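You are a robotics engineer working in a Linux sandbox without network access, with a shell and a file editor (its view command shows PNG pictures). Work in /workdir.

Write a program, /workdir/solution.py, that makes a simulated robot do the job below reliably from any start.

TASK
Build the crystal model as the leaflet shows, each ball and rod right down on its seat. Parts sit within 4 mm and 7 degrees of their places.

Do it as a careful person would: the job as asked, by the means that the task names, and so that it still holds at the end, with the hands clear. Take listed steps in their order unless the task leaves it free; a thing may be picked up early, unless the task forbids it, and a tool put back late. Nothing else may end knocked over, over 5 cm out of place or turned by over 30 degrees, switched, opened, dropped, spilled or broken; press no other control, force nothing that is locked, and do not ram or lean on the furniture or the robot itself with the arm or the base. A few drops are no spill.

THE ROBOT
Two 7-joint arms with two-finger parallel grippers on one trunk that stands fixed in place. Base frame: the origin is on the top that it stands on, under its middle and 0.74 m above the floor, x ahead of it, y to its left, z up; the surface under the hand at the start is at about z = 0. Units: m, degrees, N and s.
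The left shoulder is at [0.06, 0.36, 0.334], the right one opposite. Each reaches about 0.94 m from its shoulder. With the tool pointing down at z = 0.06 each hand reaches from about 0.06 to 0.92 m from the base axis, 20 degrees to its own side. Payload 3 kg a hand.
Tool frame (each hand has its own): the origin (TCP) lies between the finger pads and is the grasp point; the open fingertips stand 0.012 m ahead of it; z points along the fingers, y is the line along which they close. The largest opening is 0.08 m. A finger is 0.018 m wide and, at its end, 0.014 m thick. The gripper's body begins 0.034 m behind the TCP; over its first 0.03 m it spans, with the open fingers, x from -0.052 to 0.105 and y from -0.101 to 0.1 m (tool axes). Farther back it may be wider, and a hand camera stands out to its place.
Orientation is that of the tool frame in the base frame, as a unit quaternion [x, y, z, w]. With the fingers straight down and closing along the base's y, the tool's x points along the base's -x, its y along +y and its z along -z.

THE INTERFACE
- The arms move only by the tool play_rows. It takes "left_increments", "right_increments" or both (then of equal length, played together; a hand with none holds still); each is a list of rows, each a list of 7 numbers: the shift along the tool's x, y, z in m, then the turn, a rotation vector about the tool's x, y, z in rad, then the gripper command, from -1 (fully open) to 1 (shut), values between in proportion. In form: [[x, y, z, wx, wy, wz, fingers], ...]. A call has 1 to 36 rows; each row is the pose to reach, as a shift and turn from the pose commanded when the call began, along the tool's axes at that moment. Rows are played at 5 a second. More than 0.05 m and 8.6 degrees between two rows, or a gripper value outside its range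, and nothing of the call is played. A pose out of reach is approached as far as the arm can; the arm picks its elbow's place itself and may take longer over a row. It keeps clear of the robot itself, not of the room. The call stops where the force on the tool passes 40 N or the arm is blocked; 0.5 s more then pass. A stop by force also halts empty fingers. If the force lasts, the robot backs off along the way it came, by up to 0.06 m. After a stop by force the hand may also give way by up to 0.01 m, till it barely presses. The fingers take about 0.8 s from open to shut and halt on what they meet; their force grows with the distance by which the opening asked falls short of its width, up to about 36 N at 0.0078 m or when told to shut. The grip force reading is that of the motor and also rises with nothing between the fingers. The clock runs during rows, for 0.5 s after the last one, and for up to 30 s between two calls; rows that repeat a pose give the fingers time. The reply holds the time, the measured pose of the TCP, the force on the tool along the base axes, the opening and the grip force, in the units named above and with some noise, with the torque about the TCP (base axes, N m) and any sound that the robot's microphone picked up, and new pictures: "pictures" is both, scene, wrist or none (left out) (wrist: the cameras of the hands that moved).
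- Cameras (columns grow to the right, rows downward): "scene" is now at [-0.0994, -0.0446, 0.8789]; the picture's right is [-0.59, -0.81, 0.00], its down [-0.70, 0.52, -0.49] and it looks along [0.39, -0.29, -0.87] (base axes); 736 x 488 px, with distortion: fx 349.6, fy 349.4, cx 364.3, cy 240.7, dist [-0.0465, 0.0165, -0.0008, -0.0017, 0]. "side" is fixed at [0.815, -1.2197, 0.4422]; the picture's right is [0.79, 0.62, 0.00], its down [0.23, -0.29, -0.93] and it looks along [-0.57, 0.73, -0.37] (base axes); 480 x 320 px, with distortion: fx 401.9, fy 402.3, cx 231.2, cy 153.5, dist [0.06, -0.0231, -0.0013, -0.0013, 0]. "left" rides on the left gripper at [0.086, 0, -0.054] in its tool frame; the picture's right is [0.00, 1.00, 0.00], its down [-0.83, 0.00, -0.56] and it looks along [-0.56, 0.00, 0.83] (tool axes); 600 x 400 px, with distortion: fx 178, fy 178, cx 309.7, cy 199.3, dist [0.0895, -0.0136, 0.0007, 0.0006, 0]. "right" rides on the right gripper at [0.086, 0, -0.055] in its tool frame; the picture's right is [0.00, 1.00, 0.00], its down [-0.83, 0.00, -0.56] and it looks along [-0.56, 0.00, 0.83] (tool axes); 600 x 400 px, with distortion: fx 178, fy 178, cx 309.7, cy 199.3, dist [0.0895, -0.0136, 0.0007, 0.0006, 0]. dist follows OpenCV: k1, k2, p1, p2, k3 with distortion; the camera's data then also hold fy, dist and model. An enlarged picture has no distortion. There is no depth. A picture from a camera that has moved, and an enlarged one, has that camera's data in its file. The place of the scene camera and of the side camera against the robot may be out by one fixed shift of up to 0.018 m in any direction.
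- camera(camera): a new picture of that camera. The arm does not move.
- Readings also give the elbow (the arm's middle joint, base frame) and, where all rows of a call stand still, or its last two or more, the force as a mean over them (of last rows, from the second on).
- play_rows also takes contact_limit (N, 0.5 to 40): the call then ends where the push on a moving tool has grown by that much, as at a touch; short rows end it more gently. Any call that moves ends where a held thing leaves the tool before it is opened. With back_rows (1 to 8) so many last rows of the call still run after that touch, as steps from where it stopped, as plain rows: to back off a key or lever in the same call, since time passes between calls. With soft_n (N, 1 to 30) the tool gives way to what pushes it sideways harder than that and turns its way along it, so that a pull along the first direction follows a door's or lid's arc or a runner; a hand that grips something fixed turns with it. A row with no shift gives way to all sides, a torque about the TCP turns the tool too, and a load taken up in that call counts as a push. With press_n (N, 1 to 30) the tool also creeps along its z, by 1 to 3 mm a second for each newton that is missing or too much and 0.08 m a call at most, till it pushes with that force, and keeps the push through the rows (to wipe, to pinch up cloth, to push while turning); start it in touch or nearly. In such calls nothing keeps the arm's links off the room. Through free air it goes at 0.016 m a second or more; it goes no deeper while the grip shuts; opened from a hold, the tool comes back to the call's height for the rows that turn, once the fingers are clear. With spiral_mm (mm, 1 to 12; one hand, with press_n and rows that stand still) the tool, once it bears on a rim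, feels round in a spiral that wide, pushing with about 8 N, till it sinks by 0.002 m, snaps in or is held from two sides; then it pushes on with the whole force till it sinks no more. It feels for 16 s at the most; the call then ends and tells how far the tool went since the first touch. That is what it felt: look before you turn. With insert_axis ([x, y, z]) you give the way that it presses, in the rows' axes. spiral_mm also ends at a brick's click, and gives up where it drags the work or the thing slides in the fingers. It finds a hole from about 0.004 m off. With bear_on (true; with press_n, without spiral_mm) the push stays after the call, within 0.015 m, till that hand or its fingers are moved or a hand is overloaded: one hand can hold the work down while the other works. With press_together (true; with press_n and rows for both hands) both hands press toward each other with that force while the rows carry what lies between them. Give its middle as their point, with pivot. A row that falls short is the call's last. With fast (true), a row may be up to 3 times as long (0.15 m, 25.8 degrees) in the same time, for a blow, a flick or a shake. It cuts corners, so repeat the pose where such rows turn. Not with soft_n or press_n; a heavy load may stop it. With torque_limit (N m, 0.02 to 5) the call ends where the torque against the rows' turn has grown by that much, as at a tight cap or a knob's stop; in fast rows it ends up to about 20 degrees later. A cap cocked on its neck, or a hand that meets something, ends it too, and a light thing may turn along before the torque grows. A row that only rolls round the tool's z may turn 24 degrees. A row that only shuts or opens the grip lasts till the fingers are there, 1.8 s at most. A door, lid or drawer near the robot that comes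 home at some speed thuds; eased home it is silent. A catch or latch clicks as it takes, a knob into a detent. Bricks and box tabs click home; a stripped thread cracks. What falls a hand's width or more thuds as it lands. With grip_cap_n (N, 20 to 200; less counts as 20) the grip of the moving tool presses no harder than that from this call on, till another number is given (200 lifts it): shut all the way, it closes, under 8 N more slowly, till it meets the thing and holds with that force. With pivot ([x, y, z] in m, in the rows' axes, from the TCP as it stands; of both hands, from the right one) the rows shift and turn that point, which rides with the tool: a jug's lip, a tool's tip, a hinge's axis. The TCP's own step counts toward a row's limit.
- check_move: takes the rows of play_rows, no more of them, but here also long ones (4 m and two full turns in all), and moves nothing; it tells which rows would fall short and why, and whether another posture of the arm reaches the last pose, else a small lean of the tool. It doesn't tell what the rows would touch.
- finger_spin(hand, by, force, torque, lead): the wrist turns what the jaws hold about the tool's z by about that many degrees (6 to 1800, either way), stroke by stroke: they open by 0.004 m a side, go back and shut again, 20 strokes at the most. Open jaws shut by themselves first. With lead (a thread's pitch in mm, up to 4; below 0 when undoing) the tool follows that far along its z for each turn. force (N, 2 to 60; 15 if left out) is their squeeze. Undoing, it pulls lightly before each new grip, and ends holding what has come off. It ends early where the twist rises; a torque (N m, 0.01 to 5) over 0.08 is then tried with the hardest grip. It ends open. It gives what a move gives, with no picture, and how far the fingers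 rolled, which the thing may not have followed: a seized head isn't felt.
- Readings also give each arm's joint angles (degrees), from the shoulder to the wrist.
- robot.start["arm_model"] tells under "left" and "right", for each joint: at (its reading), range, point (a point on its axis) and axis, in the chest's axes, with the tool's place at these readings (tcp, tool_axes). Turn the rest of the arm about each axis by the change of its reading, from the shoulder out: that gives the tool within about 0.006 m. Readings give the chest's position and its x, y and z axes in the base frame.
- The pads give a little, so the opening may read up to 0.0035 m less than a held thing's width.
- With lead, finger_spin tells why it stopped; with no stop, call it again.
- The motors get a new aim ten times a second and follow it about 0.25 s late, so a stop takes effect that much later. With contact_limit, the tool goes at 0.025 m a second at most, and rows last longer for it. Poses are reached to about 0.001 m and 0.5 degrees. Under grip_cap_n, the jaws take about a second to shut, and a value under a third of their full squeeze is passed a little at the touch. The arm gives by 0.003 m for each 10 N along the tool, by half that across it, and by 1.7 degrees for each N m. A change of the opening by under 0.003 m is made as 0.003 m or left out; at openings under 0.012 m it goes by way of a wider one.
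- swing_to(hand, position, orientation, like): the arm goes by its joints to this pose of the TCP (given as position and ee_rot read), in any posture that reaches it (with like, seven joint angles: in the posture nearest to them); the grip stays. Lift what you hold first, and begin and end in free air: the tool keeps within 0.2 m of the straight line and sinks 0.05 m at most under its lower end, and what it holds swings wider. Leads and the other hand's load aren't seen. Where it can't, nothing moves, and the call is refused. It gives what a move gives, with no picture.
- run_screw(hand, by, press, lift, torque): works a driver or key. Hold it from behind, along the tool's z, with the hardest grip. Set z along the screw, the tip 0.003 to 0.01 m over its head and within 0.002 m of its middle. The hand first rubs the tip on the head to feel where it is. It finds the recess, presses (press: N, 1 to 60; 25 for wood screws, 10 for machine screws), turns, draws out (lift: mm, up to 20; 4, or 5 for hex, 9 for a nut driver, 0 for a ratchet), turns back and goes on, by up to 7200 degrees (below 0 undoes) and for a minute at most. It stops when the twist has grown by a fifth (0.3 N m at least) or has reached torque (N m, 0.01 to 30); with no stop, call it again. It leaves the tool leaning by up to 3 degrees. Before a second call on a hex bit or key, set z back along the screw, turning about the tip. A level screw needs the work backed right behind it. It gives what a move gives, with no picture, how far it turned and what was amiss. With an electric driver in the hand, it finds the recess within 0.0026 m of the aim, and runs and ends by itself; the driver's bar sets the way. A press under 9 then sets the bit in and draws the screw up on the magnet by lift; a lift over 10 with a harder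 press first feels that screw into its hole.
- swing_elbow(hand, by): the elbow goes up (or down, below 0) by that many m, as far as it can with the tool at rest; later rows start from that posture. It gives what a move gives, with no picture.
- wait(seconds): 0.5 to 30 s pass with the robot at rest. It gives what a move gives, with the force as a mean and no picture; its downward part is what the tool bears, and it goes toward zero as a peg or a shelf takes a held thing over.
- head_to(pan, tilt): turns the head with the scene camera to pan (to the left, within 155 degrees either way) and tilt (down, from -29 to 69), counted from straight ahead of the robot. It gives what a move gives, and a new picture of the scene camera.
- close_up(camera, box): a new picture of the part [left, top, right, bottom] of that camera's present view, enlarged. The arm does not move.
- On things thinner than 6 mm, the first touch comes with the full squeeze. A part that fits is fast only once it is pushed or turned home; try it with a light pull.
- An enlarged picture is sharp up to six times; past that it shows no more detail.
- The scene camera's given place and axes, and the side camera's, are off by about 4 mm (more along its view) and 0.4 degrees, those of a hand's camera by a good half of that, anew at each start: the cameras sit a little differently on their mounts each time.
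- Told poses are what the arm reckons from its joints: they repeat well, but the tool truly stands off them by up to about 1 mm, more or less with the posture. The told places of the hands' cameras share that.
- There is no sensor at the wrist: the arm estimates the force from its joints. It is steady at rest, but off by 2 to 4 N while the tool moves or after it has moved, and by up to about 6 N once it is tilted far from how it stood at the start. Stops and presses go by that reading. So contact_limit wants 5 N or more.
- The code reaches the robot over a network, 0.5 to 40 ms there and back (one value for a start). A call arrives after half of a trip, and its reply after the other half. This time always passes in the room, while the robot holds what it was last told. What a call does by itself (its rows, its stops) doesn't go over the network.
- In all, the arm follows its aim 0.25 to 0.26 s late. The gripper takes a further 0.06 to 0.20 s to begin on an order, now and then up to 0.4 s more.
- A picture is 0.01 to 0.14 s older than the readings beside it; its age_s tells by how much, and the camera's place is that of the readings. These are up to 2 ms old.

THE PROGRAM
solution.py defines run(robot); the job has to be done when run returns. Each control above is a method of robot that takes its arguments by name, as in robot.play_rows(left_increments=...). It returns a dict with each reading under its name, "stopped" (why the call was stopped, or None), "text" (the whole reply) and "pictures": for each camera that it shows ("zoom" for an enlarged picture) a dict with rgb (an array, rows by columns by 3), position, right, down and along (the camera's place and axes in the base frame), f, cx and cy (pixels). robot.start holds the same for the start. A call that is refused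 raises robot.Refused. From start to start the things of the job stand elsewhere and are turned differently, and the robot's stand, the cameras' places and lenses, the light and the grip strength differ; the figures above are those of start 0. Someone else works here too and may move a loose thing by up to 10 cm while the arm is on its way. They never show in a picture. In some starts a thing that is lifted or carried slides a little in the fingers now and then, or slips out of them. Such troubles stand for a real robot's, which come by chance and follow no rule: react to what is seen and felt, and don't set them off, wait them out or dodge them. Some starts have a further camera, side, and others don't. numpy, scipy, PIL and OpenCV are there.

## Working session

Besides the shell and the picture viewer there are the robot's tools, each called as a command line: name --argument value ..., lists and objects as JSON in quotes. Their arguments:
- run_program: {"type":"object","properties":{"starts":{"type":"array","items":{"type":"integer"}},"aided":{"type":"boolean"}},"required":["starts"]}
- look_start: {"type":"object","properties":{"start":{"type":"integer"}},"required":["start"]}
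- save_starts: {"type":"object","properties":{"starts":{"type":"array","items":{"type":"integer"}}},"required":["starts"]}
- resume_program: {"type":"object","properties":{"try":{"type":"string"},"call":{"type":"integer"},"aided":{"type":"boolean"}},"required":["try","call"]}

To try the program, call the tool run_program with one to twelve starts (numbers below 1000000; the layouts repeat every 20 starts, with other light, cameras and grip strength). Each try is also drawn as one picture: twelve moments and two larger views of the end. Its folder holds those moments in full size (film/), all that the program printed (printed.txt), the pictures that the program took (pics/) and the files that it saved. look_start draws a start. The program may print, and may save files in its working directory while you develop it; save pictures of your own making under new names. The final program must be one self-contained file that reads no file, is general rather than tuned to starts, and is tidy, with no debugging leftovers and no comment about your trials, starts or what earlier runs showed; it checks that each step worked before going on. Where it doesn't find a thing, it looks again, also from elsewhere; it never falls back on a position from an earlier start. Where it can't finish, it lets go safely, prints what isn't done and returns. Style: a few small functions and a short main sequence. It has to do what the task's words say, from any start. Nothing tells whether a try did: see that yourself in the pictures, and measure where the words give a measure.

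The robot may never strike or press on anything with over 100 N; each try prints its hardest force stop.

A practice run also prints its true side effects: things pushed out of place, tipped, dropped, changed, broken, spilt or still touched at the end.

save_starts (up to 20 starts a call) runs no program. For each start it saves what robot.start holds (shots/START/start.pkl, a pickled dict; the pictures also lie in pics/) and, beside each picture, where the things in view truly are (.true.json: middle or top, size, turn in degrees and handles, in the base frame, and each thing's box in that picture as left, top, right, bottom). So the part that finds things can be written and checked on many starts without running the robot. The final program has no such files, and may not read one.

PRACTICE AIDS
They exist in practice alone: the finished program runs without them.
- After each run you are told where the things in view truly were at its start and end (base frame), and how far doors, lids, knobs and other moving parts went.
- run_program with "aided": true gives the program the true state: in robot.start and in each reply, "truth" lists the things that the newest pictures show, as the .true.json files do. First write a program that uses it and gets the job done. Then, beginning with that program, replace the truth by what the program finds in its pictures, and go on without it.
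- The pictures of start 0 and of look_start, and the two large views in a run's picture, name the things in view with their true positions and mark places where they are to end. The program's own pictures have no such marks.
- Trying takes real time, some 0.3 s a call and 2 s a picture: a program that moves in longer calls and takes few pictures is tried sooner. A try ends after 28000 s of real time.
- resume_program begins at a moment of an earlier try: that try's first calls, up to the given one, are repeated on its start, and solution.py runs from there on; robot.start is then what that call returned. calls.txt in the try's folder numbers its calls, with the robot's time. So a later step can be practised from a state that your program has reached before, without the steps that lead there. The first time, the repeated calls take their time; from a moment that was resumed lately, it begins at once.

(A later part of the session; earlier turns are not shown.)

```bash
cd /workdir; ls runs | tail -30; df -h . | tail -1; python3 dev/sum.py 020 37 25 | cut -c1-220 | head -120
```

```text
015_start6
015_start7
016_start6
017_start0
017_start1
017_start11
017_start12
017_start2
017_start3
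017_start7
017_start9
018_start0
018_start1
018_start11
018_start15
018_start19
018_start7
019_start19
020_start19
020_start20
020_start21
020_start24
020_start25
020_start28
020_start30
020_start33
020_start34
020_start36
020_start37
020_start38
/dev/vda        252G  6.3G   75G   8% /
020_start25 elb -0.08  |S gr gr 
   [  85  125.5] TROUBLE in carry : the red ball cannot be brought to a seat as it is held
   |S 
   [ 108  144.5] TROUBLE in carry : the red ball cannot be brought to a seat as it is held
   |S |S 
   [ 164  225.1] TROUBLE in carry : the red ball cannot be brought to a seat as it is held
   |S re gr gr ce st st st st co 
   [ 462  577.4] TROUBLE in carry : the corner rod slipped out of the fingers
   #113 S {'corner rod': 1} built 11 []
   #114 S {'corner rod': 1} built 11 []
   #115 S {'corner rod': 1} built 11 []
   [ 535  660.9] #116 SHAFTS cpu 88.3 ['0.66 (279.7 -729.3 16.9) tilt 90 head -178 ', '0.64 (204.2 150.0 49.9) tilt 42 head -54 ', '0.43 (287.1 -707.5 35.5) tilt 91 head 2 ', '0.42 (203.6 75.8 82.7) tilt 5 head 51 ']
   [ 541  703.4] #117 SHAFTS cpu 1.1 ['0.50 (283.4 -712.5 46.1) tilt 90 head 1 ', '0.43 (244.9 -747.8 84.5) tilt 29 head -31 ', '0.18 (255.2 -798.5 78.9) tilt 26 head 134 ']
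   [ 549  716.4] TROUBLE in take : the corner rod is not where it was
   #120 S {'corner rod': 1} built 11 []
   #121 S {'corner rod': 1} built 11 []
   #122 S {'corner rod': 1} built 11 []
   [ 622  806.8] #123 SHAFTS cpu 119.3 ['0.46 (224.2 120.3 74.2) tilt 12 head 2 ', '0.44 (380.1 -633.3 7.3) tilt 91 head -178 ', '0.43 (337.9 -106.3 17.8) tilt 89 head 180 ', '0.42 (282.9 -838.7 41.1) tilt 89 head -179 '
   [ 625  845.8] TROUBLE in survey : a move was stopped: stopped in row 4 (left hand): the force on the tool passed its limit at 58 N (the readings are from after the stop) (hand on the other arm); the commanded pose is 
   #124 S {'corner rod': 1} built 11 []
   #125 S {'corner rod': 1} built 11 []
   #126 S {'corner rod': 1} built 11 []
   [ 696  924.6] #127 SHAFTS cpu 82.0 ['0.66 (279.8 -729.3 16.8) tilt 90 head -178 ', '0.44 (239.5 123.2 140.0) tilt 12 head -0 ', '0.34 (170.2 46.3 111.2) tilt 49 head -50 ', '0.28 (219.0 -414.9 85.4) tilt 18 head -63 '
   [ 702  967.0] #128 SHAFTS cpu 1.4 ['0.53 (301.2 -721.8 74.5) tilt 89 head 1 ', '0.50 (320.6 -791.0 103.6) tilt 27 head 142 ', '0.41 (285.9 -713.2 48.4) tilt 84 head -177 ', '0.40 (251.2 -752.8 98.1) tilt 31 head -31 '
   co 
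   [ 747 1031.9] TROUBLE in take : the corner rod is not where it was
   #141 S {'corner rod': 1} built 12 []
   #142 S {'corner rod': 1} built 12 []
   #143 S {'corner rod': 1} built 12 []
   [ 819 1115.6] #144 SHAFTS cpu 85.4 ['0.65 (279.7 -729.3 17.0) tilt 90 head -178 ', '0.57 (185.5 175.8 15.1) tilt 58 head -62 ', '0.55 (184.0 171.0 -3.2) tilt 69 head -71 ', '0.46 (201.1 85.7 65.3) tilt 4 head 36 ']
   [ 825 1158.1] #145 SHAFTS cpu 1.2 ['0.52 (325.9 -796.7 85.4) tilt 25 head 137 ', '0.50 (253.5 -751.1 103.4) tilt 29 head -27 ', '0.45 (292.9 -713.8 48.9) tilt 80 head -176 ']
   [ 835 1175.7] TROUBLE in take : the fingers missed the corner rod
   #148 S {'corner rod': 1} built 12 []
   #149 S {'corner rod': 1} built 12 []
   #150 S {'corner rod': 1} built 12 []
   [ 908 1266.8] #151 SHAFTS cpu 105.5 ['0.55 (282.8 -729.6 16.4) tilt 91 head 2 ', '0.42 (289.8 -838.5 38.6) tilt 91 head -178 ', '0.42 (189.6 156.4 -19.7) tilt 11 head 58 ', '0.41 (278.9 -833.0 12.6) tilt 87 head 3 ']
   [ 914 1309.3] #152 SHAFTS cpu 1.2 ['0.49 (290.4 -713.3 46.7) tilt 84 head -178 ', '0.48 (160.6 -747.9 137.7) tilt 42 head -75 ', '0.43 (252.1 -753.1 98.1) tilt 31 head -31 ']
   [ 920 1319.7] #153 SHAFTS cpu 1.8 ['0.66 (300.1 -735.3 50.8) tilt 90 head -179 ', '0.55 (279.0 -841.0 52.8) tilt 90 head -179 ', '0.40 (207.4 -808.5 98.5) tilt 71 head 84 ', '0.34 (243.1 -761.2 82.0) tilt 42 head -54 
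   co(2.7) 
   [ 953 1352.0] TROUBLE in take : the corner rod is not where it was
   #166 S {'corner rod': 1} built 13 []
   #167 S {'corner rod': 1} built 13 []
   #168 S {'corner rod': 1} built 13 []
   [1028 1447.0] #169 SHAFTS cpu 87.9 ['0.46 (277.2 -838.6 41.0) tilt 86 head 1 ', '0.42 (293.9 -833.3 11.4) tilt 89 head -179 ', '0.41 (284.1 -710.4 34.2) tilt 82 head 3 ', '0.33 (255.3 -854.3 99.1) tilt 49 head -20 ']
   [1034 1490.2] #170 SHAFTS cpu 2.1 ['0.61 (299.1 -737.1 54.2) tilt 88 head -0 ', '0.54 (263.6 -841.4 54.0) tilt 88 head 0 ', '0.43 (200.1 -803.9 91.8) tilt 66 head -68 ', '0.39 (251.4 -771.5 102.8) tilt 46 head -62 ']
   [1040 1500.8] #171 SHAFTS cpu 1.9 ['0.61 (282.9 -735.7 48.6) tilt 90 head 2 ', '0.55 (267.1 -842.4 55.9) tilt 92 head 2 ', '0.41 (360.8 -786.3 79.5) tilt 53 head -82 ', '0.40 (251.2 -760.3 91.0) tilt 43 head -54 ']
   [1051 1524.1] #172 SHAFTS cpu 2.5 ['0.58 (266.6 -593.1 16.0) tilt 90 head -180 ', '0.48 (283.6 -711.3 45.4) tilt 89 head 1 ', '0.46 (158.1 -738.1 123.1) tilt 49 head -77 ', '0.37 (247.1 -747.7 92.8) tilt 29 head -27 '
   [1057 1535.9] #173 SHAFTS cpu 1.4 ['0.55 (310.3 -844.0 70.4) tilt 87 head 0 ', '0.55 (209.5 -773.3 41.3) tilt 89 head -89 ', '0.51 (279.9 -739.5 63.0) tilt 80 head -1 ', '0.33 (166.0 -873.7 136.8) tilt 15 head 13 ']
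   [1057 1535.9] TROUBLE in take : no corner rod was found that can be brought to its seat
   #174 S {'corner rod': 1} built 13 []
   #175 S {'corner rod': 1} built 13 []
   #176 S {'corner rod': 1} built 13 []
   [1132 1631.3] #177 SHAFTS cpu 100.7 ['0.67 (279.7 -729.3 16.8) tilt 90 head 2 ', '0.47 (288.1 -705.8 33.5) tilt 91 head -178 ', '0.46 (193.3 157.7 5.1) tilt 11 head 56 ', '0.43 (200.5 78.8 -11.0) tilt 5 head 104 ']
   [1138 1673.3] #178 SHAFTS cpu 1.5 ['0.43 (283.4 -716.2 55.9) tilt 90 head -179 ', '0.42 (263.8 -760.3 122.1) tilt 31 head -32 ', '0.30 (242.1 -649.0 107.2) tilt 42 head -41 ']
   [1147 1686.3] #179 SHAFTS cpu 2.6 ['0.57 (365.7 -594.3 19.0) tilt 87 head -2 ', '0.49 (282.8 -711.0 45.6) tilt 90 head -179 ', '0.48 (178.4 -816.8 55.1) tilt 73 head 83 ', '0.47 (282.0 -724.0 38.9) tilt 88 head 1 ']
   [1158 1708.9] TROUBLE in take : the corner rod is not where it was
   #182 S {'corner rod': 1} built 13 []
   #183 S {'corner rod': 1} built 13 []
   #184 S {'corner rod': 1} built 13 []
   [1231 1796.6] #185 SHAFTS cpu 86.2 ['0.66 (282.4 -729.6 17.0) tilt 90 head 2 ', '0.48 (200.3 64.0 18.3) tilt 38 head -74 ', '0.42 (285.8 -838.5 39.2) tilt 90 head -178 ', '0.40 (294.8 -705.6 35.3) tilt 89 head 2 ']
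   [1237 1839.1] #186 SHAFTS cpu 1.4 ['0.41 (298.7 -712.5 43.7) tilt 86 head -178 ', '0.41 (251.7 -753.1 97.6) tilt 30 head -33 ', '0.28 (222.1 -636.2 83.5) tilt 44 head -39 ']
   [1245 1853.7] TROUBLE in take : the corner rod is not where it was
   #189 S {'corner rod': 1} built 13 []
   #190 S {'corner rod': 1} built 13 []
   #191 S {'corner rod': 1} built 13 []
   [1318 1942.8] #192 SHAFTS cpu 135.3 ['0.51 (274.0 -708.2 37.2) tilt 88 head 2 ', '0.48 (209.4 53.7 49.4) tilt 50 head -87 ', '0.42 (179.0 188.7 18.7) tilt 63 head -54 ', '0.41 (289.7 -839.3 37.1) tilt 86 head -178 ']
   [1327 1988.5] #193 SHAFTS cpu 4.2 ['0.64 (414.6 -608.2 38.6) tilt 70 head -15 ', '0.48 (268.1 -711.6 46.7) tilt 88 head -178 ', '0.36 (171.4 -742.5 55.9) tilt 91 head 97 ', '0.24 (344.9 -716.6 14.4) tilt 90 head 1 ']
   [1335 2005.8] TROUBLE in take : the corner rod is not where it was
   #196 S {'corner rod': 1} built 13 []
   #197 S {'corner rod': 1} built 13 []
   #198 S {'corner rod': 1} built 13 []
   [1408 2094.6] #199 SHAFTS cpu 91.2 ['0.59 (282.6 -729.5 16.4) tilt 91 head 2 ', '0.46 (289.2 -706.8 33.2) tilt 90 head 3 ', '0.45 (282.0 -835.3 28.2) tilt 90 head 1 ', '0.40 (289.6 -838.6 36.9) tilt 93 head -179 ']
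   [1414 2137.1] #200 SHAFTS cpu 1.2 ['0.50 (282.3 -712.8 46.5) tilt 88 head 1 ', '0.41 (265.4 -761.3 126.2) tilt 30 head -34 ']
   [1423 2150.1] #201 SHAFTS cpu 2.3 ['0.46 (299.8 -710.7 45.2) tilt 90 head -179 ', '0.39 (174.6 -679.3 68.2) tilt 80 head -78 ', '0.33 (245.6 -618.5 61.4) tilt 44 head -35 ']
   [1429 2161.4] #202 SHAFTS cpu 1.9 ['0.68 (283.4 -735.6 50.5) tilt 88 head 1 ', '0.56 (275.2 -840.8 53.3) tilt 86 head 0 ', '0.44 (264.5 -770.3 125.9) tilt 38 head -49 ', '0.39 (205.4 -809.3 95.9) tilt 67 head 81 ']
   [1433 2167.4] TROUBLE in take : the corner rod is not where it was
   #205 S {'corner rod': 1} built 13 []
   #206 S {'corner rod': 1} built 13 []
   #207 S {'corner rod': 1} built 13 []
   [1508 2263.9] #208 SHAFTS cpu 101.9 ['0.65 (279.7 -729.3 16.6) tilt 90 head -178 ', '0.52 (208.7 136.2 19.9) tilt 36 head -49 ', '0.45 (292.5 -838.8 40.4) tilt 89 head -177 ', '0.44 (288.6 -708.5 37.6) tilt 88 head 2 
   [1514 2306.1] #209 SHAFTS cpu 2.0 ['0.49 (165.3 -657.2 55.8) tilt 83 head 92 ', '0.43 (283.3 -716.3 56.5) tilt 90 head -179 ', '0.40 (250.0 -745.3 96.3) tilt 34 head -39 ']
   [1522 2327.1] TROUBLE in take : the corner rod is not where it was
   #212 S {'corner rod': 1} built 13 []
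   #213 S {'corner rod': 1} built 13 []
   #214 S {'corner rod': 1} built 13 []
   [1595 2418.9] #215 SHAFTS cpu 111.5 ['0.59 (188.5 176.2 29.5) tilt 48 head -49 ', '0.48 (287.2 -708.0 37.6) tilt 88 head 2 ', '0.41 (129.8 105.3 26.1) tilt 56 head -40 ', '0.39 (203.3 68.5 17.3) tilt 14 head 104 ']
   [1602 2462.9] TROUBLE in take : the corner rod is not where it was
   #218 S {'corner rod': 1} built 13 []
   #219 S {'corner rod': 1} built 13 []
   #220 S {'corner rod': 1} built 13 []
   [1675 2555.0] #221 SHAFTS cpu 87.2 ['0.56 (282.6 -729.7 16.4) tilt 89 head -178 ', '0.44 (199.0 171.6 67.7) tilt 13 head 58 ', '0.40 (291.9 -706.4 32.7) tilt 90 head 1 ', '0.37 (275.1 -839.6 39.5) tilt 91 head -179 ']
   [1681 2597.5] #222 SHAFTS cpu 1.3 ['0.43 (298.8 -716.0 56.3) tilt 91 head -179 ', '0.38 (247.5 -735.7 90.2) tilt 36 head -44 ']
   [1683 2606.0] TROUBLE in survey : a move was stopped: stopped in row 30 (left hand): the force on the tool passed its limit at 42 N (the readings are from after the stop) (hand on the other arm); the commanded pose is
   #223 S {'corner rod': 1} built 13 []
   #224 S {'corner rod': 1} built 13 []
   #225 S {'corner rod': 1} built 13 []
   [1754 2688.3] #226 SHAFTS cpu 105.5 ['0.65 (279.7 -729.2 16.6) tilt 90 head 2 ', '0.49 (189.9 171.2 24.0) tilt 67 head -55 ', '0.43 (289.8 -838.3 38.9) tilt 91 head -178 ', '0.42 (301.9 -106.8 0.5) tilt 89 head 180 ']
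   [1760 2730.8] #227 SHAFTS cpu 1.8 ['0.47 (283.4 -712.6 45.7) tilt 90 head -179 ', '0.44 (264.9 -722.3 72.9) tilt 85 head -0 ', '0.44 (250.6 -745.5 96.7) tilt 34 head -39 ']
   [1770 2749.8] TROUBLE in take : the fingers missed the corner rod
   #230 S {'corner rod': 1} built 13 []
   #231 S {'corner rod': 1} built 13 []
   #232 S {'corner rod': 1} built 13 []
   [1843 2842.7] #233 SHAFTS cpu 98.2 ['0.68 (279.7 -729.5 16.5) tilt 90 head -178 ', '0.47 (287.2 -707.9 37.1) tilt 88 head 2 ', '0.45 (210.0 160.9 78.4) tilt 14 head 8 ', '0.40 (281.3 -718.5 17.0) tilt 89 head 1 ']
   [1849 2885.2] #234 SHAFTS cpu 1.6 ['0.54 (281.2 -728.9 16.2) tilt 90 head -178 ', '0.43 (244.4 -737.4 83.8) tilt 34 head -41 ', '0.41 (284.4 -713.6 49.4) tilt 85 head -177 ', '0.36 (163.8 -665.3 53.4) tilt 81 head 90 
   [1858 2898.6] #235 SHAFTS cpu 3.1 ['0.48 (297.6 -711.0 46.4) tilt 90 head 1 ', '0.43 (192.8 -757.7 87.8) tilt 73 head 84 ', '0.34 (234.7 -829.3 64.1) tilt 60 head -73 ', '0.28 (216.5 -566.2 93.0) tilt 8 head 50 true-e
   [1861 2910.5] TROUBLE in survey : a move was stopped: stopped in row 2 (right hand): the force on the tool passed its limit at 50 N (the readings are from after the stop) (hand on the other arm); the commanded pose is
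   [1864 2913.3] END cpu 2058
020_start37 elb -0.08  |S gr gr re gr gr ce ?#55 st st st st co 
   [ 351  399.7] TROUBLE in carry : the corner rod slipped out of the fingers
   #107 S {'corner rod': 1} built 11 []
   #108 S {'corner rod': 1} built 11 []
   #109 S {'corner rod': 1} built 11 []
   [ 424  482.9] #110 SHAFTS cpu 106.5 ['0.80 (348.4 -311.9 29.2) tilt 89 head -71 ', '0.50 (378.6 -404.2 18.2) tilt 90 head -12 ', '0.45 (274.2 -838.2 41.9) tilt 89 head -0 ', '0.41 (278.8 -707.4 39.3) tilt 91 head -179
   [ 433  527.5] #111 SHAFTS cpu 3.1 ['0.50 (352.5 -313.1 31.6) tilt 86 head 108 ', '0.46 (390.3 -404.0 20.4) tilt 91 head 169 ', '0.38 (374.3 -358.0 127.2) tilt 16 head 91 ', '0.38 (327.2 -359.2 79.0) tilt 76 head -4 ']
   [ 442  542.8] #112 SHAFTS cpu 4.1 ['0.93 (348.5 -311.8 30.4) tilt 90 head 109 ', '0.64 (411.5 -247.3 26.3) tilt 85 head 86 ', '0.55 (304.0 -350.6 23.2) tilt 86 head 179 ', '0.40 (376.3 -401.4 23.2) tilt 90 head -12 ']
   ?#115 ?#118 
   [ 464  573.3] TROUBLE in put : the corner rod has swung in the fingers
   #120 S {'corner rod': 1} built 11 []
   #121 S {'corner rod': 1} built 11 []
   #122 S {'corner rod': 1} built 11 []
```

```bash
cd /workdir; awk '/\[ 44[2-9]|\[ 4[5-9][0-9]|\[ 5[0-9][0-9]/' runs/020_start37/log.txt | grep -v "  play\|check\|swing" | cut -c1-200 | head -60; grep -n "TOOK corner" runs/020_start37/log.txt | cut -c1-200
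```

```text
[ 442  542.8] #112 SHAFTS cpu 4.1 ['0.93 (348.5 -311.8 30.4) tilt 90 head 109 ', '0.64 (411.5 -247.3 26.3) tilt 85 head 86 ', '0.55 (304.0 -350.6 23.2) tilt 86 head 179 ', '0.40 (376.3 -401.4 23.2) ti
[ 448  559.4] #113 spot_part corner rod share 0.93 d (-0.3 0.8 0.1) rot [-0.  -0.   0.2] tilt 0.0 true-est (0.0 -2.0 0.0) tilt 0
[ 452  565.4] TOOK corner rod cpu 1.1 posture [ 0.22 28.77  0.17 21.68  0.    0.42  0.  ] load (-15.6 0.0 38.2) tilt 24 roll -0
[ 454  565.4] #114 spot_load corner rod share 0.47 d (1.4 0.5 1.4) rot [0.7 4.6 0.2] tilt 4.8 
[ 455  565.4] #115 SEARCH corner rod
[ 457  565.4] #116 spot_load corner rod share 0.57 d (1.1 -0.7 1.0) rot [-0.3  2.3 -0.1] tilt 19.6 
[ 461  573.3] #117 spot_load corner rod share 0.49 d (0.7 0.4 0.8) rot [-0.1  2.1 -0.1] tilt 2.1 
[ 462  573.3] #118 SEARCH corner rod
[ 464  573.3] #119 spot_load corner rod share 0.71 d (-0.1 0.4 0.0) rot [ 0.2 -0.2  0.4] tilt 9.0 
[ 464  573.3] TROUBLE in put : the corner rod has swung in the fingers
[ 486  596.1] #120 STOCK cpu 4.0 mount (2.8 2.7 -4.6 -0.6 -3.7 -0.9) missing {'corner rod': 1} built 11 []
[ 510  622.5] #121 STOCK cpu 8.2 mount (2.8 2.7 -4.6 -0.6 -3.7 -0.9) missing {'corner rod': 1} built 11 []
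[ 532  653.7] #122 STOCK cpu 12.7 mount (2.8 2.7 -4.6 -0.6 -3.7 -0.9) missing {'corner rod': 1} built 11 []
[ 532  653.7] #123 SHAFTS cpu 83.0 ['0.81 (348.5 -312.1 30.5) tilt 90 head -71 ', '0.61 (273.4 -728.5 16.0) tilt 91 head -179 ', '0.45 (274.2 -707.6 41.9) tilt 88 head 179 ', '0.44 (189.8 156.4 3.1) t
[ 541  700.7] #124 SHAFTS cpu 2.5 ['0.55 (352.8 -313.7 33.6) tilt 92 head -72 ', '0.40 (328.3 -359.4 80.5) tilt 74 head -5 ', '0.27 (259.2 -368.5 24.5) tilt 20 head -81 ']
[ 547  717.5] #125 SHAFTS cpu 1.0 ['0.51 (309.9 -789.1 108.4) tilt 26 head 139 ', '0.50 (292.6 -723.4 78.0) tilt 87 head -179 ']
[ 556  730.1] #126 SHAFTS cpu 3.2 ['0.52 (293.6 -598.6 21.1) tilt 84 head -15 ', '0.51 (167.4 -717.2 44.9) tilt 85 head 93 ', '0.45 (278.8 -712.1 49.9) tilt 80 head -178 ', '0.39 (311.9 -639.6 85.0) t
[ 561  738.1] #127 spot_load corner rod share 0.60 d (0.8 -0.1 1.0) rot [0.1 0.7 0. ] tilt 33.2 
[ 562  738.1] #128 SEARCH corner rod
[ 564  738.1] #129 spot_load corner rod share 0.93 d (-0.1 0.6 -0.2) rot [-0.2  0.  -0.4] tilt 35.7 
[ 568  743.7] #130 spot_load corner rod share 0.93 d (0.4 -0.1 0.3) rot [ 0.3 -0.2  0.4] tilt 0.4 
[ 570  743.7] #131 spot_seat base share 0.60 d (-0.1 0.3 -0.5) rot [0.  0.  0.2] tilt 0.0 true-est (-0.1 -1.2 1.1) tilt 0
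[ 570  743.7] #132 spot_seat* base share 0.59 d (-0.6 0.6 0.0) rot [0. 0. 0.] tilt 0.0 true-est (0.5 -1.8 1.1) tilt 0
[ 573  746.0] #133 spot_load corner rod share 0.91 d (0.0 0.1 -0.1) rot [-0.1  0.  -0.1] tilt 0.1 
[ 575  746.0] #134 spot_seat base share 0.67 d (0.8 0.3 -0.2) rot [ 0.   0.  -0.1] tilt 0.0 true-est (-0.2 -2.1 1.3) tilt 0
[ 575  746.0] #135 spot_seat* base share 0.48 d (-0.5 0.1 0.0) rot [0. 0. 0.] tilt 0.0 true-est (0.3 -2.1 1.3) tilt 0
[ 577  750.6]   short inf
[ 580  752.9] #136 spot_load corner rod share 0.86 d (-0.0 0.0 -0.1) rot [0.1 0.3 0.1] tilt 0.4 
[ 582  752.9] #137 spot_seat base share 0.61 d (0.5 -0.4 -0.4) rot [ 0.  0. -0.] tilt 0.0 true-est (-0.2 -1.8 1.6) tilt 0
[ 582  752.9] #138 spot_seat* base share 0.32 d (-0.4 0.1 0.0) rot [0. 0. 0.] tilt 0.0 true-est (0.2 -1.9 1.6) tilt 0
[ 585  754.6] #139 spot_load corner rod share 0.87 d (0.2 -0.2 0.1) rot [ 0.  -0.5  0.1] tilt 0.6 
[ 587  754.6] #140 spot_seat base share 0.62 d (-0.1 -0.3 -0.2) rot [ 0.   0.  -0.1] tilt 0.0 true-est (0.3 -1.6 1.9) tilt 0
[ 587  754.6] #141 spot_seat* base share 0.46 d (-0.1 0.1 0.0) rot [0. 0. 0.] tilt 0.0 true-est (0.4 -1.7 1.9) tilt 0
[ 589  759.2]   short inf
[ 592  761.5] #142 spot_load corner rod share 0.92 d (-0.1 -0.1 -0.4) rot [-0.   0.1 -0. ] tilt 0.2 
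[ 594  761.5] #143 spot_seat base share 0.66 d (0.4 0.1 -0.3) rot [0. 0. 0.] tilt 0.0 true-est (-0.1 -1.8 2.1) tilt 0
[ 594  761.5] #144 spot_seat* base share 0.68 d (-0.2 -0.0 0.0) rot [0. 0. 0.] tilt 0.0 true-est (0.1 -1.8 2.1) tilt 0
[ 597  763.4] #145 spot_load corner rod share 0.89 d (0.1 -0.2 0.1) rot [-0.1 -0.  -0.1] tilt 0.4 
[ 599  763.4] #146 spot_seat base share 0.68 d (0.1 -0.2 0.1) rot [ 0.   0.  -0.1] tilt 0.0 true-est (0.0 -1.6 2.1) tilt 0
[ 599  763.4] #147 spot_seat* base share 0.48 d (-0.0 -0.0 0.0) rot [0. 0. 0.] tilt 0.0 true-est (0.1 -1.6 2.1) tilt 0
258:[ 315  356.0] TOOK corner rod cpu 0.9 posture [ 0.3  48.81  0.17 30.82  0.    0.42 -0.  ] load (-15.7 0.0 39.0) tilt 24 roll 0
286:[ 348  397.2] TOOK corner rod cpu 0.6 posture [ 0.26 40.25  0.17 19.48 -0.    0.21 -0.  ] load (-8.2 0.0 41.0) tilt 12 roll -0
334:[ 452  565.4] TOOK corner rod cpu 1.1 posture [ 0.22 28.77  0.17 21.68  0.    0.42  0.  ] load (-15.6 0.0 38.2) tilt 24 roll -0
731:[1214 1723.4] TOOK corner rod cpu 2.7 posture [ 0.2  13.81  0.17 16.2   0.01  0.42  0.  ] load (-16.4 0.0 42.9) tilt 24 roll 0
```

```bash
cd /workdir; cat dev/vis.py; python3 dev/ov.py 020_start37 3 520 113 114 115 116 117 118 119
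```

```text
import sys,pickle,glob,time,numpy as np,cv2,json
np.set_printoptions(precision=4,suppress=True,linewidth=170)
src=''.join(open(f).read() for f in sorted(glob.glob('/workdir/src/*.py')))
open('/workdir/tmp/sol.py','w').write(src)
sys.path.insert(0,'/workdir/tmp')
from sol import *
def load(d): return {n:(p,s) for n,p,s in pickle.load(open(d+'/log.pkl','rb'))}
def mkview(p,s,mount=np.zeros(6)):
    R=Rot.from_quat(s['right_ee_rot']).as_matrix(); P=np.array(s['right_position'])
    v=View(p,mount,[P+block(*b)@R.T for b in hand_boxes(s['right_finger_gap'])[:5]]); v.rgb=p['rgb']; return v
def draw(v,things,scene=None,sc=2,gain=1,color=(255,0,255),im=None):
    if im is None: im=cv2.resize(np.clip((v.root**2)[...,::-1]*gain,0,255).astype('u1'),None,fx=sc,fy=sc,interpolation=cv2.INTER_CUBIC)
    seen=v.cover(things if scene is None else scene)
    for t in things:
        for q in v.project(outline(v,t,seen)[:,:3])[0]: cv2.circle(im,tuple(np.round(((q+.5)*sc-.5)*16).astype(int)),12,color,-1,cv2.LINE_AA,4)
    return im
def mont(ims,cols,out='/workdir/tmp/a.png',w=None):
    H,W=ims[0].shape[:2]
    if w: H=int(H*w/W); W=w
    ims=[cv2.resize(i,(W,H),interpolation=cv2.INTER_AREA) for i in ims]
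    while len(ims)%cols: ims.append(ims[0]*0)
    cv2.imwrite(out,np.vstack([np.hstack(ims[r:r+cols]) for r in range(0,len(ims),cols)]))
def truth(k,name=None):
    T=pickle.load(open(f'/workdir/sv/{k}/log.pkl','rb'))[0][2]['truth']
    return [t for t in T if name is None or name in t['name']]
```

View /workdir/tmp/a.png

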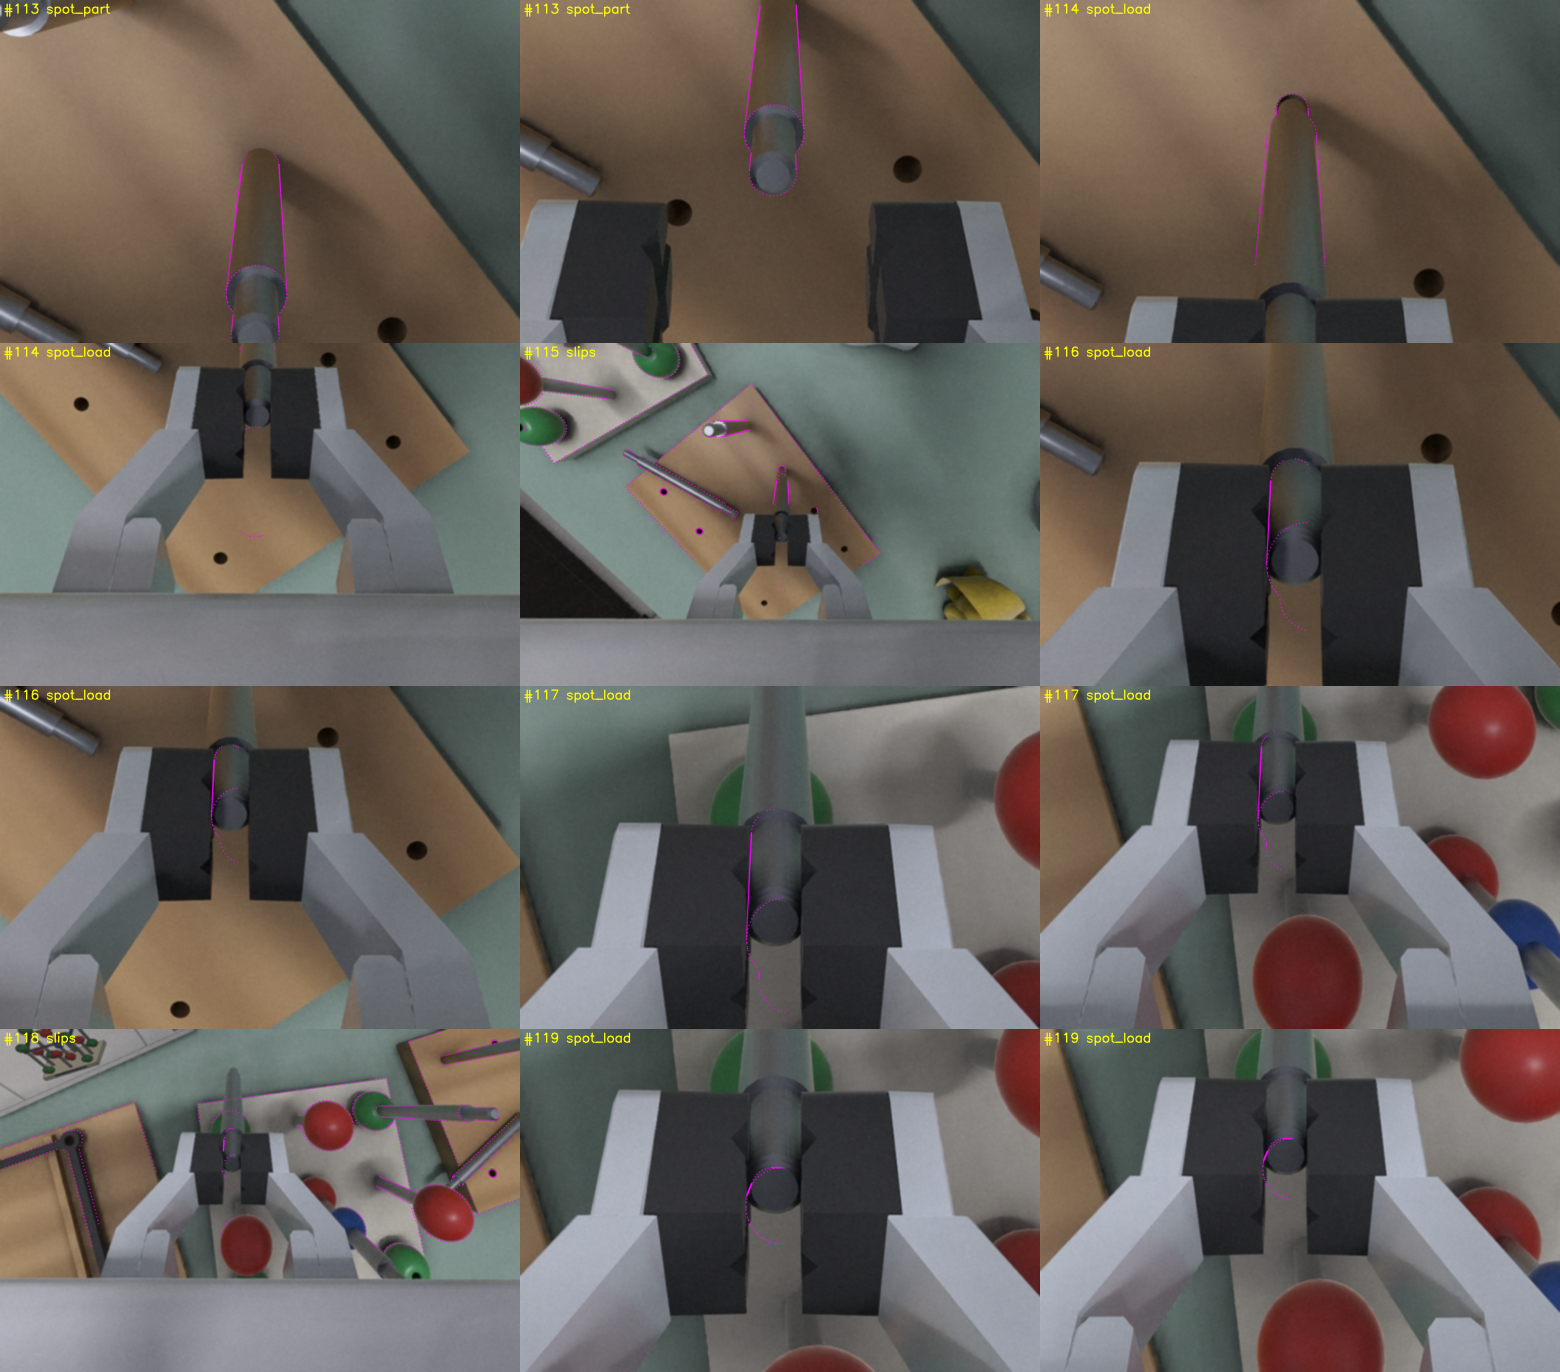

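```bash
cd /workdir; awk '/\[ 55[6-9]|\[ 5[6-9][0-9]|\[ 6[0-4][0-9]/' runs/020_start37/log.txt | grep -v "spot_seat" | cut -c1-170 | head -60; python3 dev/ov.py 020_start37 4 400 127 128 129 130 133 136 132
```

```text
[ 556  730.1] #126 SHAFTS cpu 3.2 ['0.52 (293.6 -598.6 21.1) tilt 84 head -15 ', '0.51 (167.4 -717.2 44.9) tilt 85 head 93 ', '0.45 (278.8 -712.1 49.9) tilt 80 head -178 
[ 557  730.1]   check right hand would fall short: row 30, 31, 32, 33 (row 30: the arm would meet the other arm; short by 0.031 m and 0.0 degrees; no clear posture reache
[ 558  736.2]   play 10  (459.5 -529.2 380.2) err (-0.5 0.8 0.2) tip (-0.2 1.4 0.4) F [0.2, -0.6, -0.4] gap 0.0057 q [-34 -11  13 121  -5  87 -21] elb [ 0.09 -0.36  0.66]
[ 559  738.1]   swing_to 0  (460.2 -529.4 379.9)  F [-0.4, 1.3, 0.4] gap 0.0057 q [-78 -18  53 121   5  87 -30] elb [ 0.11 -0.3   0.65]  
[ 561  738.1] #127 spot_load corner rod share 0.60 d (0.8 -0.1 1.0) rot [0.1 0.7 0. ] tilt 33.2 
[ 562  738.1] #128 SEARCH corner rod
[ 564  738.1] #129 spot_load corner rod share 0.93 d (-0.1 0.6 -0.2) rot [-0.2  0.  -0.4] tilt 35.7 
[ 566  743.7]   play 18  (249.6 -555.0 283.9) err (-0.7 -0.5 0.8) tip (-1.2 -0.1 0.9) F [-0.2, -1.4, 2.6] gap 0.0057 q [-87 -15  51 140  -8 101 -22] elb [ 0.12 -0.33  0.6
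[ 568  743.7] #130 spot_load corner rod share 0.93 d (0.4 -0.1 0.3) rot [ 0.3 -0.2  0.4] tilt 0.4 
[ 571  746.0]   play 7 14 (249.8 -554.9 254.2) err (-0.5 0.2 -0.3) tip (-0.4 0.3 -0.3) F [-0.3, -0.3, 0.5] gap 0.0057 q [-87 -10  51 142  -9  97 -18] elb [ 0.12 -0.35  0.
[ 573  746.0] #133 spot_load corner rod share 0.91 d (0.0 0.1 -0.1) rot [-0.1  0.  -0.1] tilt 0.1 
[ 576  747.7]   play 4 14 (251.0 -554.5 245.8) err (0.6 0.1 0.6) tip (0.8 0.5 0.6) F [1.1, -0.2, 1.5] gap 0.0057 q [-88  -9  52 142  -9  96 -17] elb [ 0.13 -0.36  0.65]  
[ 577  750.6]   play 12 12 (250.1 -554.7 214.1) err (-0.3 -0.1 -0.1) tip (-0.7 -1.3 -0.1) F [0.1, -0.9, 1.1] gap 0.0057 q [-88  -3  52 143 -12  92 -12] elb [ 0.13 -0.39  
[ 577  750.6]   short inf
[ 578  752.9]   play 9  (250.7 -554.5 267.3) err (0.3 0.1 0.1) tip (0.1 0.2 0.1) F [0.2, -1.1, 0.4] gap 0.0057 q [-88 -12  52 141  -8  99 -20] elb [ 0.12 -0.34  0.65]  
[ 580  752.9] #136 spot_load corner rod share 0.86 d (-0.0 0.0 -0.1) rot [0.1 0.3 0.1] tilt 0.4 
[ 583  754.6]   play 4 14 (248.3 -555.0 253.6) err (0.1 -0.3 -0.2) tip (0.1 -1.0 -0.2) F [-0.7, -1.3, 1.4] gap 0.0057 q [-88 -11  52 142  -8  97 -19] elb [ 0.12 -0.35  0.
[ 585  754.6] #139 spot_load corner rod share 0.87 d (0.2 -0.2 0.1) rot [ 0.  -0.5  0.1] tilt 0.6 
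[ 588  756.3]   play 4 14 (248.9 -555.1 244.6) err (-0.3 0.2 0.2) tip (-0.1 1.2 0.2) F [-0.6, 0.7, 1.3] gap 0.0057 q [-89  -8  52 142  -9  96 -18] elb [ 0.12 -0.36  0.65]
[ 589  759.2]   play 12 12 (249.3 -555.5 213.2) err (0.1 -0.2 -0.2) tip (-0.4 -0.3 -0.2) F [0.3, -0.9, 1.5] gap 0.0057 q [-89  -2  53 143 -12  92 -12] elb [ 0.13 -0.4   0
[ 589  759.2]   short inf
[ 590  761.5]   play 9  (248.9 -554.7 266.4) err (-0.3 0.6 -0.0) tip (-0.8 0.7 0.0) F [-0.6, -1.1, 0.1] gap 0.0057 q [-89 -12  52 141  -8  99 -20] elb [ 0.13 -0.34  0.65]
[ 592  761.5] #142 spot_load corner rod share 0.92 d (-0.1 -0.1 -0.4) rot [-0.   0.1 -0. ] tilt 0.2 
[ 595  763.4]   play 5 14 (252.4 -555.1 253.0) err (0.4 -0.3 -0.0) tip (1.2 -1.4 -0.1) F [-0.4, -0.4, 1.4] gap 0.0057 q [-89 -10  53 141  -8  97 -18] elb [ 0.13 -0.35  0.
[ 597  763.4] #145 spot_load corner rod share 0.89 d (0.1 -0.2 0.1) rot [-0.1 -0.  -0.1] tilt 0.4 
[ 600  765.1]   play 4 14 (251.8 -554.8 244.6) err (-0.5 -0.2 0.5) tip (-1.0 0.1 0.5) F [-0.2, -0.9, 0.0] gap 0.0057 q [-89  -8  53 141  -9  96 -17] elb [ 0.13 -0.36  0.6
[ 601  768.0]   play 12 12 (253.1 -554.7 212.5) err (0.8 -0.1 -0.6) tip (0.3 0.2 -0.6) F [-0.2, 0.0, 0.3] gap 0.0057 q [-89  -1  53 142 -12  92 -12] elb [ 0.13 -0.4   0.6
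[ 601  768.0]   short inf
[ 602  770.4]   play 9  (251.9 -554.1 266.0) err (-0.4 0.5 -0.1) tip (-0.1 0.8 -0.1) F [0.2, -1.6, -1.6] gap 0.0057 q [-90 -12  54 141  -8  99 -20] elb [ 0.13 -0.34  0.65
[ 604  770.4] #148 spot_load corner rod share 0.67 d (0.1 -0.1 -0.0) rot [ 0.3 -0.   0.3] tilt 0.3 
[ 605  770.4] #149 SEARCH corner rod
[ 607  770.4] #150 spot_load corner rod share 0.89 d (0.6 0.0 0.2) rot [0.4 0.2 0.5] tilt 1.6 
[ 610  773.5]   play 5 14 (246.5 -557.6 264.7) err (-0.5 -0.3 0.8) tip (0.0 -1.4 0.8) F [-1.4, -1.2, 1.5] gap 0.0057 q [-90 -13  52 141  -7  98 -22] elb [ 0.12 -0.34  0.6
[ 612  773.5] #153 spot_load corner rod share 0.89 d (-0.0 0.1 -0.1) rot [-0. -0.  0.] tilt 0.4 
[ 615  775.4]   play 5 14 (247.3 -556.9 254.2) err (0.3 0.5 -0.4) tip (0.4 1.6 -0.4) F [0.6, -0.5, 1.0] gap 0.0057 q [-90 -11  53 142  -8  97 -21] elb [ 0.13 -0.35  0.65]
[ 616  778.3]   play 12 12 (247.1 -557.8 223.7) err (0.1 -0.4 0.1) tip (0.2 0.7 0.1) F [-0.3, -0.8, 0.0] gap 0.0057 q [-90  -5  53 143 -10  93 -16] elb [ 0.13 -0.38  0.65
[ 616  778.3]   short inf
[ 617  780.7]   play 9  (246.9 -557.4 276.8) err (-0.1 0.0 0.2) tip (-0.7 -0.1 0.2) F [-0.3, -0.1, 0.3] gap 0.0057 q [-87 -14  50 140  -8 100 -23] elb [ 0.12 -0.33  0.65]
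[ 619  780.7] #156 spot_load corner rod share 0.86 d (0.2 -0.2 0.2) rot [ 0.  -0.   0.1] tilt 0.2 
[ 622  782.6]   play 5 14 (253.3 -555.5 262.8) err (0.5 0.1 -0.6) tip (1.5 -1.5 -0.7) F [-0.7, -0.4, 0.9] gap 0.0057 q [-87 -11  51 141  -8  98 -20] elb [ 0.12 -0.35  0.6
[ 624  782.6] #159 spot_load corner rod share 0.87 d (0.0 0.0 -0.1) rot [-0.1  0.1 -0. ] tilt 0.4 
[ 627  784.3]   play 4 14 (252.4 -556.2 254.9) err (-0.2 -0.1 0.3) tip (-0.1 1.3 0.3) F [0.2, -0.4, 2.7] gap 0.0057 q [-88 -10  51 141  -8  97 -20] elb [ 0.12 -0.36  0.65
[ 628  787.2]   play 12 12 (252.0 -556.1 223.4) err (-0.6 -0.0 -0.2) tip (-1.6 -0.2 -0.2) F [0.2, -0.9, 0.6] gap 0.0057 q [-88  -4  51 142 -10  93 -15] elb [ 0.13 -0.39  
[ 628  787.2]   short inf
[ 629  789.6]   play 9  (252.4 -555.9 276.6) err (-0.2 0.2 -0.0) tip (-0.2 -0.2 -0.0) F [-0.1, -0.8, 0.5] gap 0.0057 q [-89 -14  52 140  -7 100 -23] elb [ 0.12 -0.33  0.6
[ 629  789.6] TROUBLE in put : the corner rod did not go onto its seat
[ 631  791.3]   play 6  (252.7 -555.1 337.0) err (0.3 0.8 0.4) tip (0.6 0.7 0.4) F [0.1, -1.2, 0.6] gap 0.0057 q [-86 -20  48 136  -6 108 -28] elb [ 0.12 -0.3   0.65]  
[ 633  796.9]   play 25  (358.9 -950.6 384.5) err (0.5 -0.0 -0.2) tip (0.6 0.3 -0.1) F [0.2, 0.1, 1.3] gap 0.0057 q [-90  31  43  75 -32  92 -48] elb [ 0.12 -0.57  0.57] 
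[ 637  800.1]   play 13  (417.1 -745.6 365.9) err (-0.4 -0.0 -0.6) tip (-0.2 -0.1 -0.5) F [-0.2, -0.4, 0.7] gap 0.0057 q [-89   8  50 105 -21  89 -34] elb [ 0.12 -0.46  0
[ 641  803.3]   play 13  (358.5 -540.7 384.7) err (0.1 -0.1 0.0) tip (0.2 -0.7 0.1) F [0.8, -0.4, 0.0] gap 0.0057 q [-77 -40  40 138  14  86 -48] elb [ 0.08 -0.2   0.62] 
[ 644  805.7]   play 9  (460.1 -530.3 380.0) err (0.1 -0.3 0.0) tip (0.8 0.3 0.4) F [-0.2, 0.3, -0.3] gap 0.0057 q [-85 -21  58 121   8  88 -33] elb [ 0.12 -0.28  0.65]  
[ 645  807.8]   swing_to 0  (460.0 -530.4 379.6)  F [-0.6, -0.1, 0.2] gap 0.0057 q [-38 -11  17 121  -4  87 -21] elb [ 0.09 -0.35  0.66]  
[ 647  811.1]   play 14  (417.3 -335.2 367.3) err (-0.2 0.4 0.8) tip (-1.4 0.6 0.1) F [-0.5, -0.7, -0.4] gap 0.0057 q [-26 -22  26 131   8  93  -5] elb [ 0.03 -0.31  0.66
```

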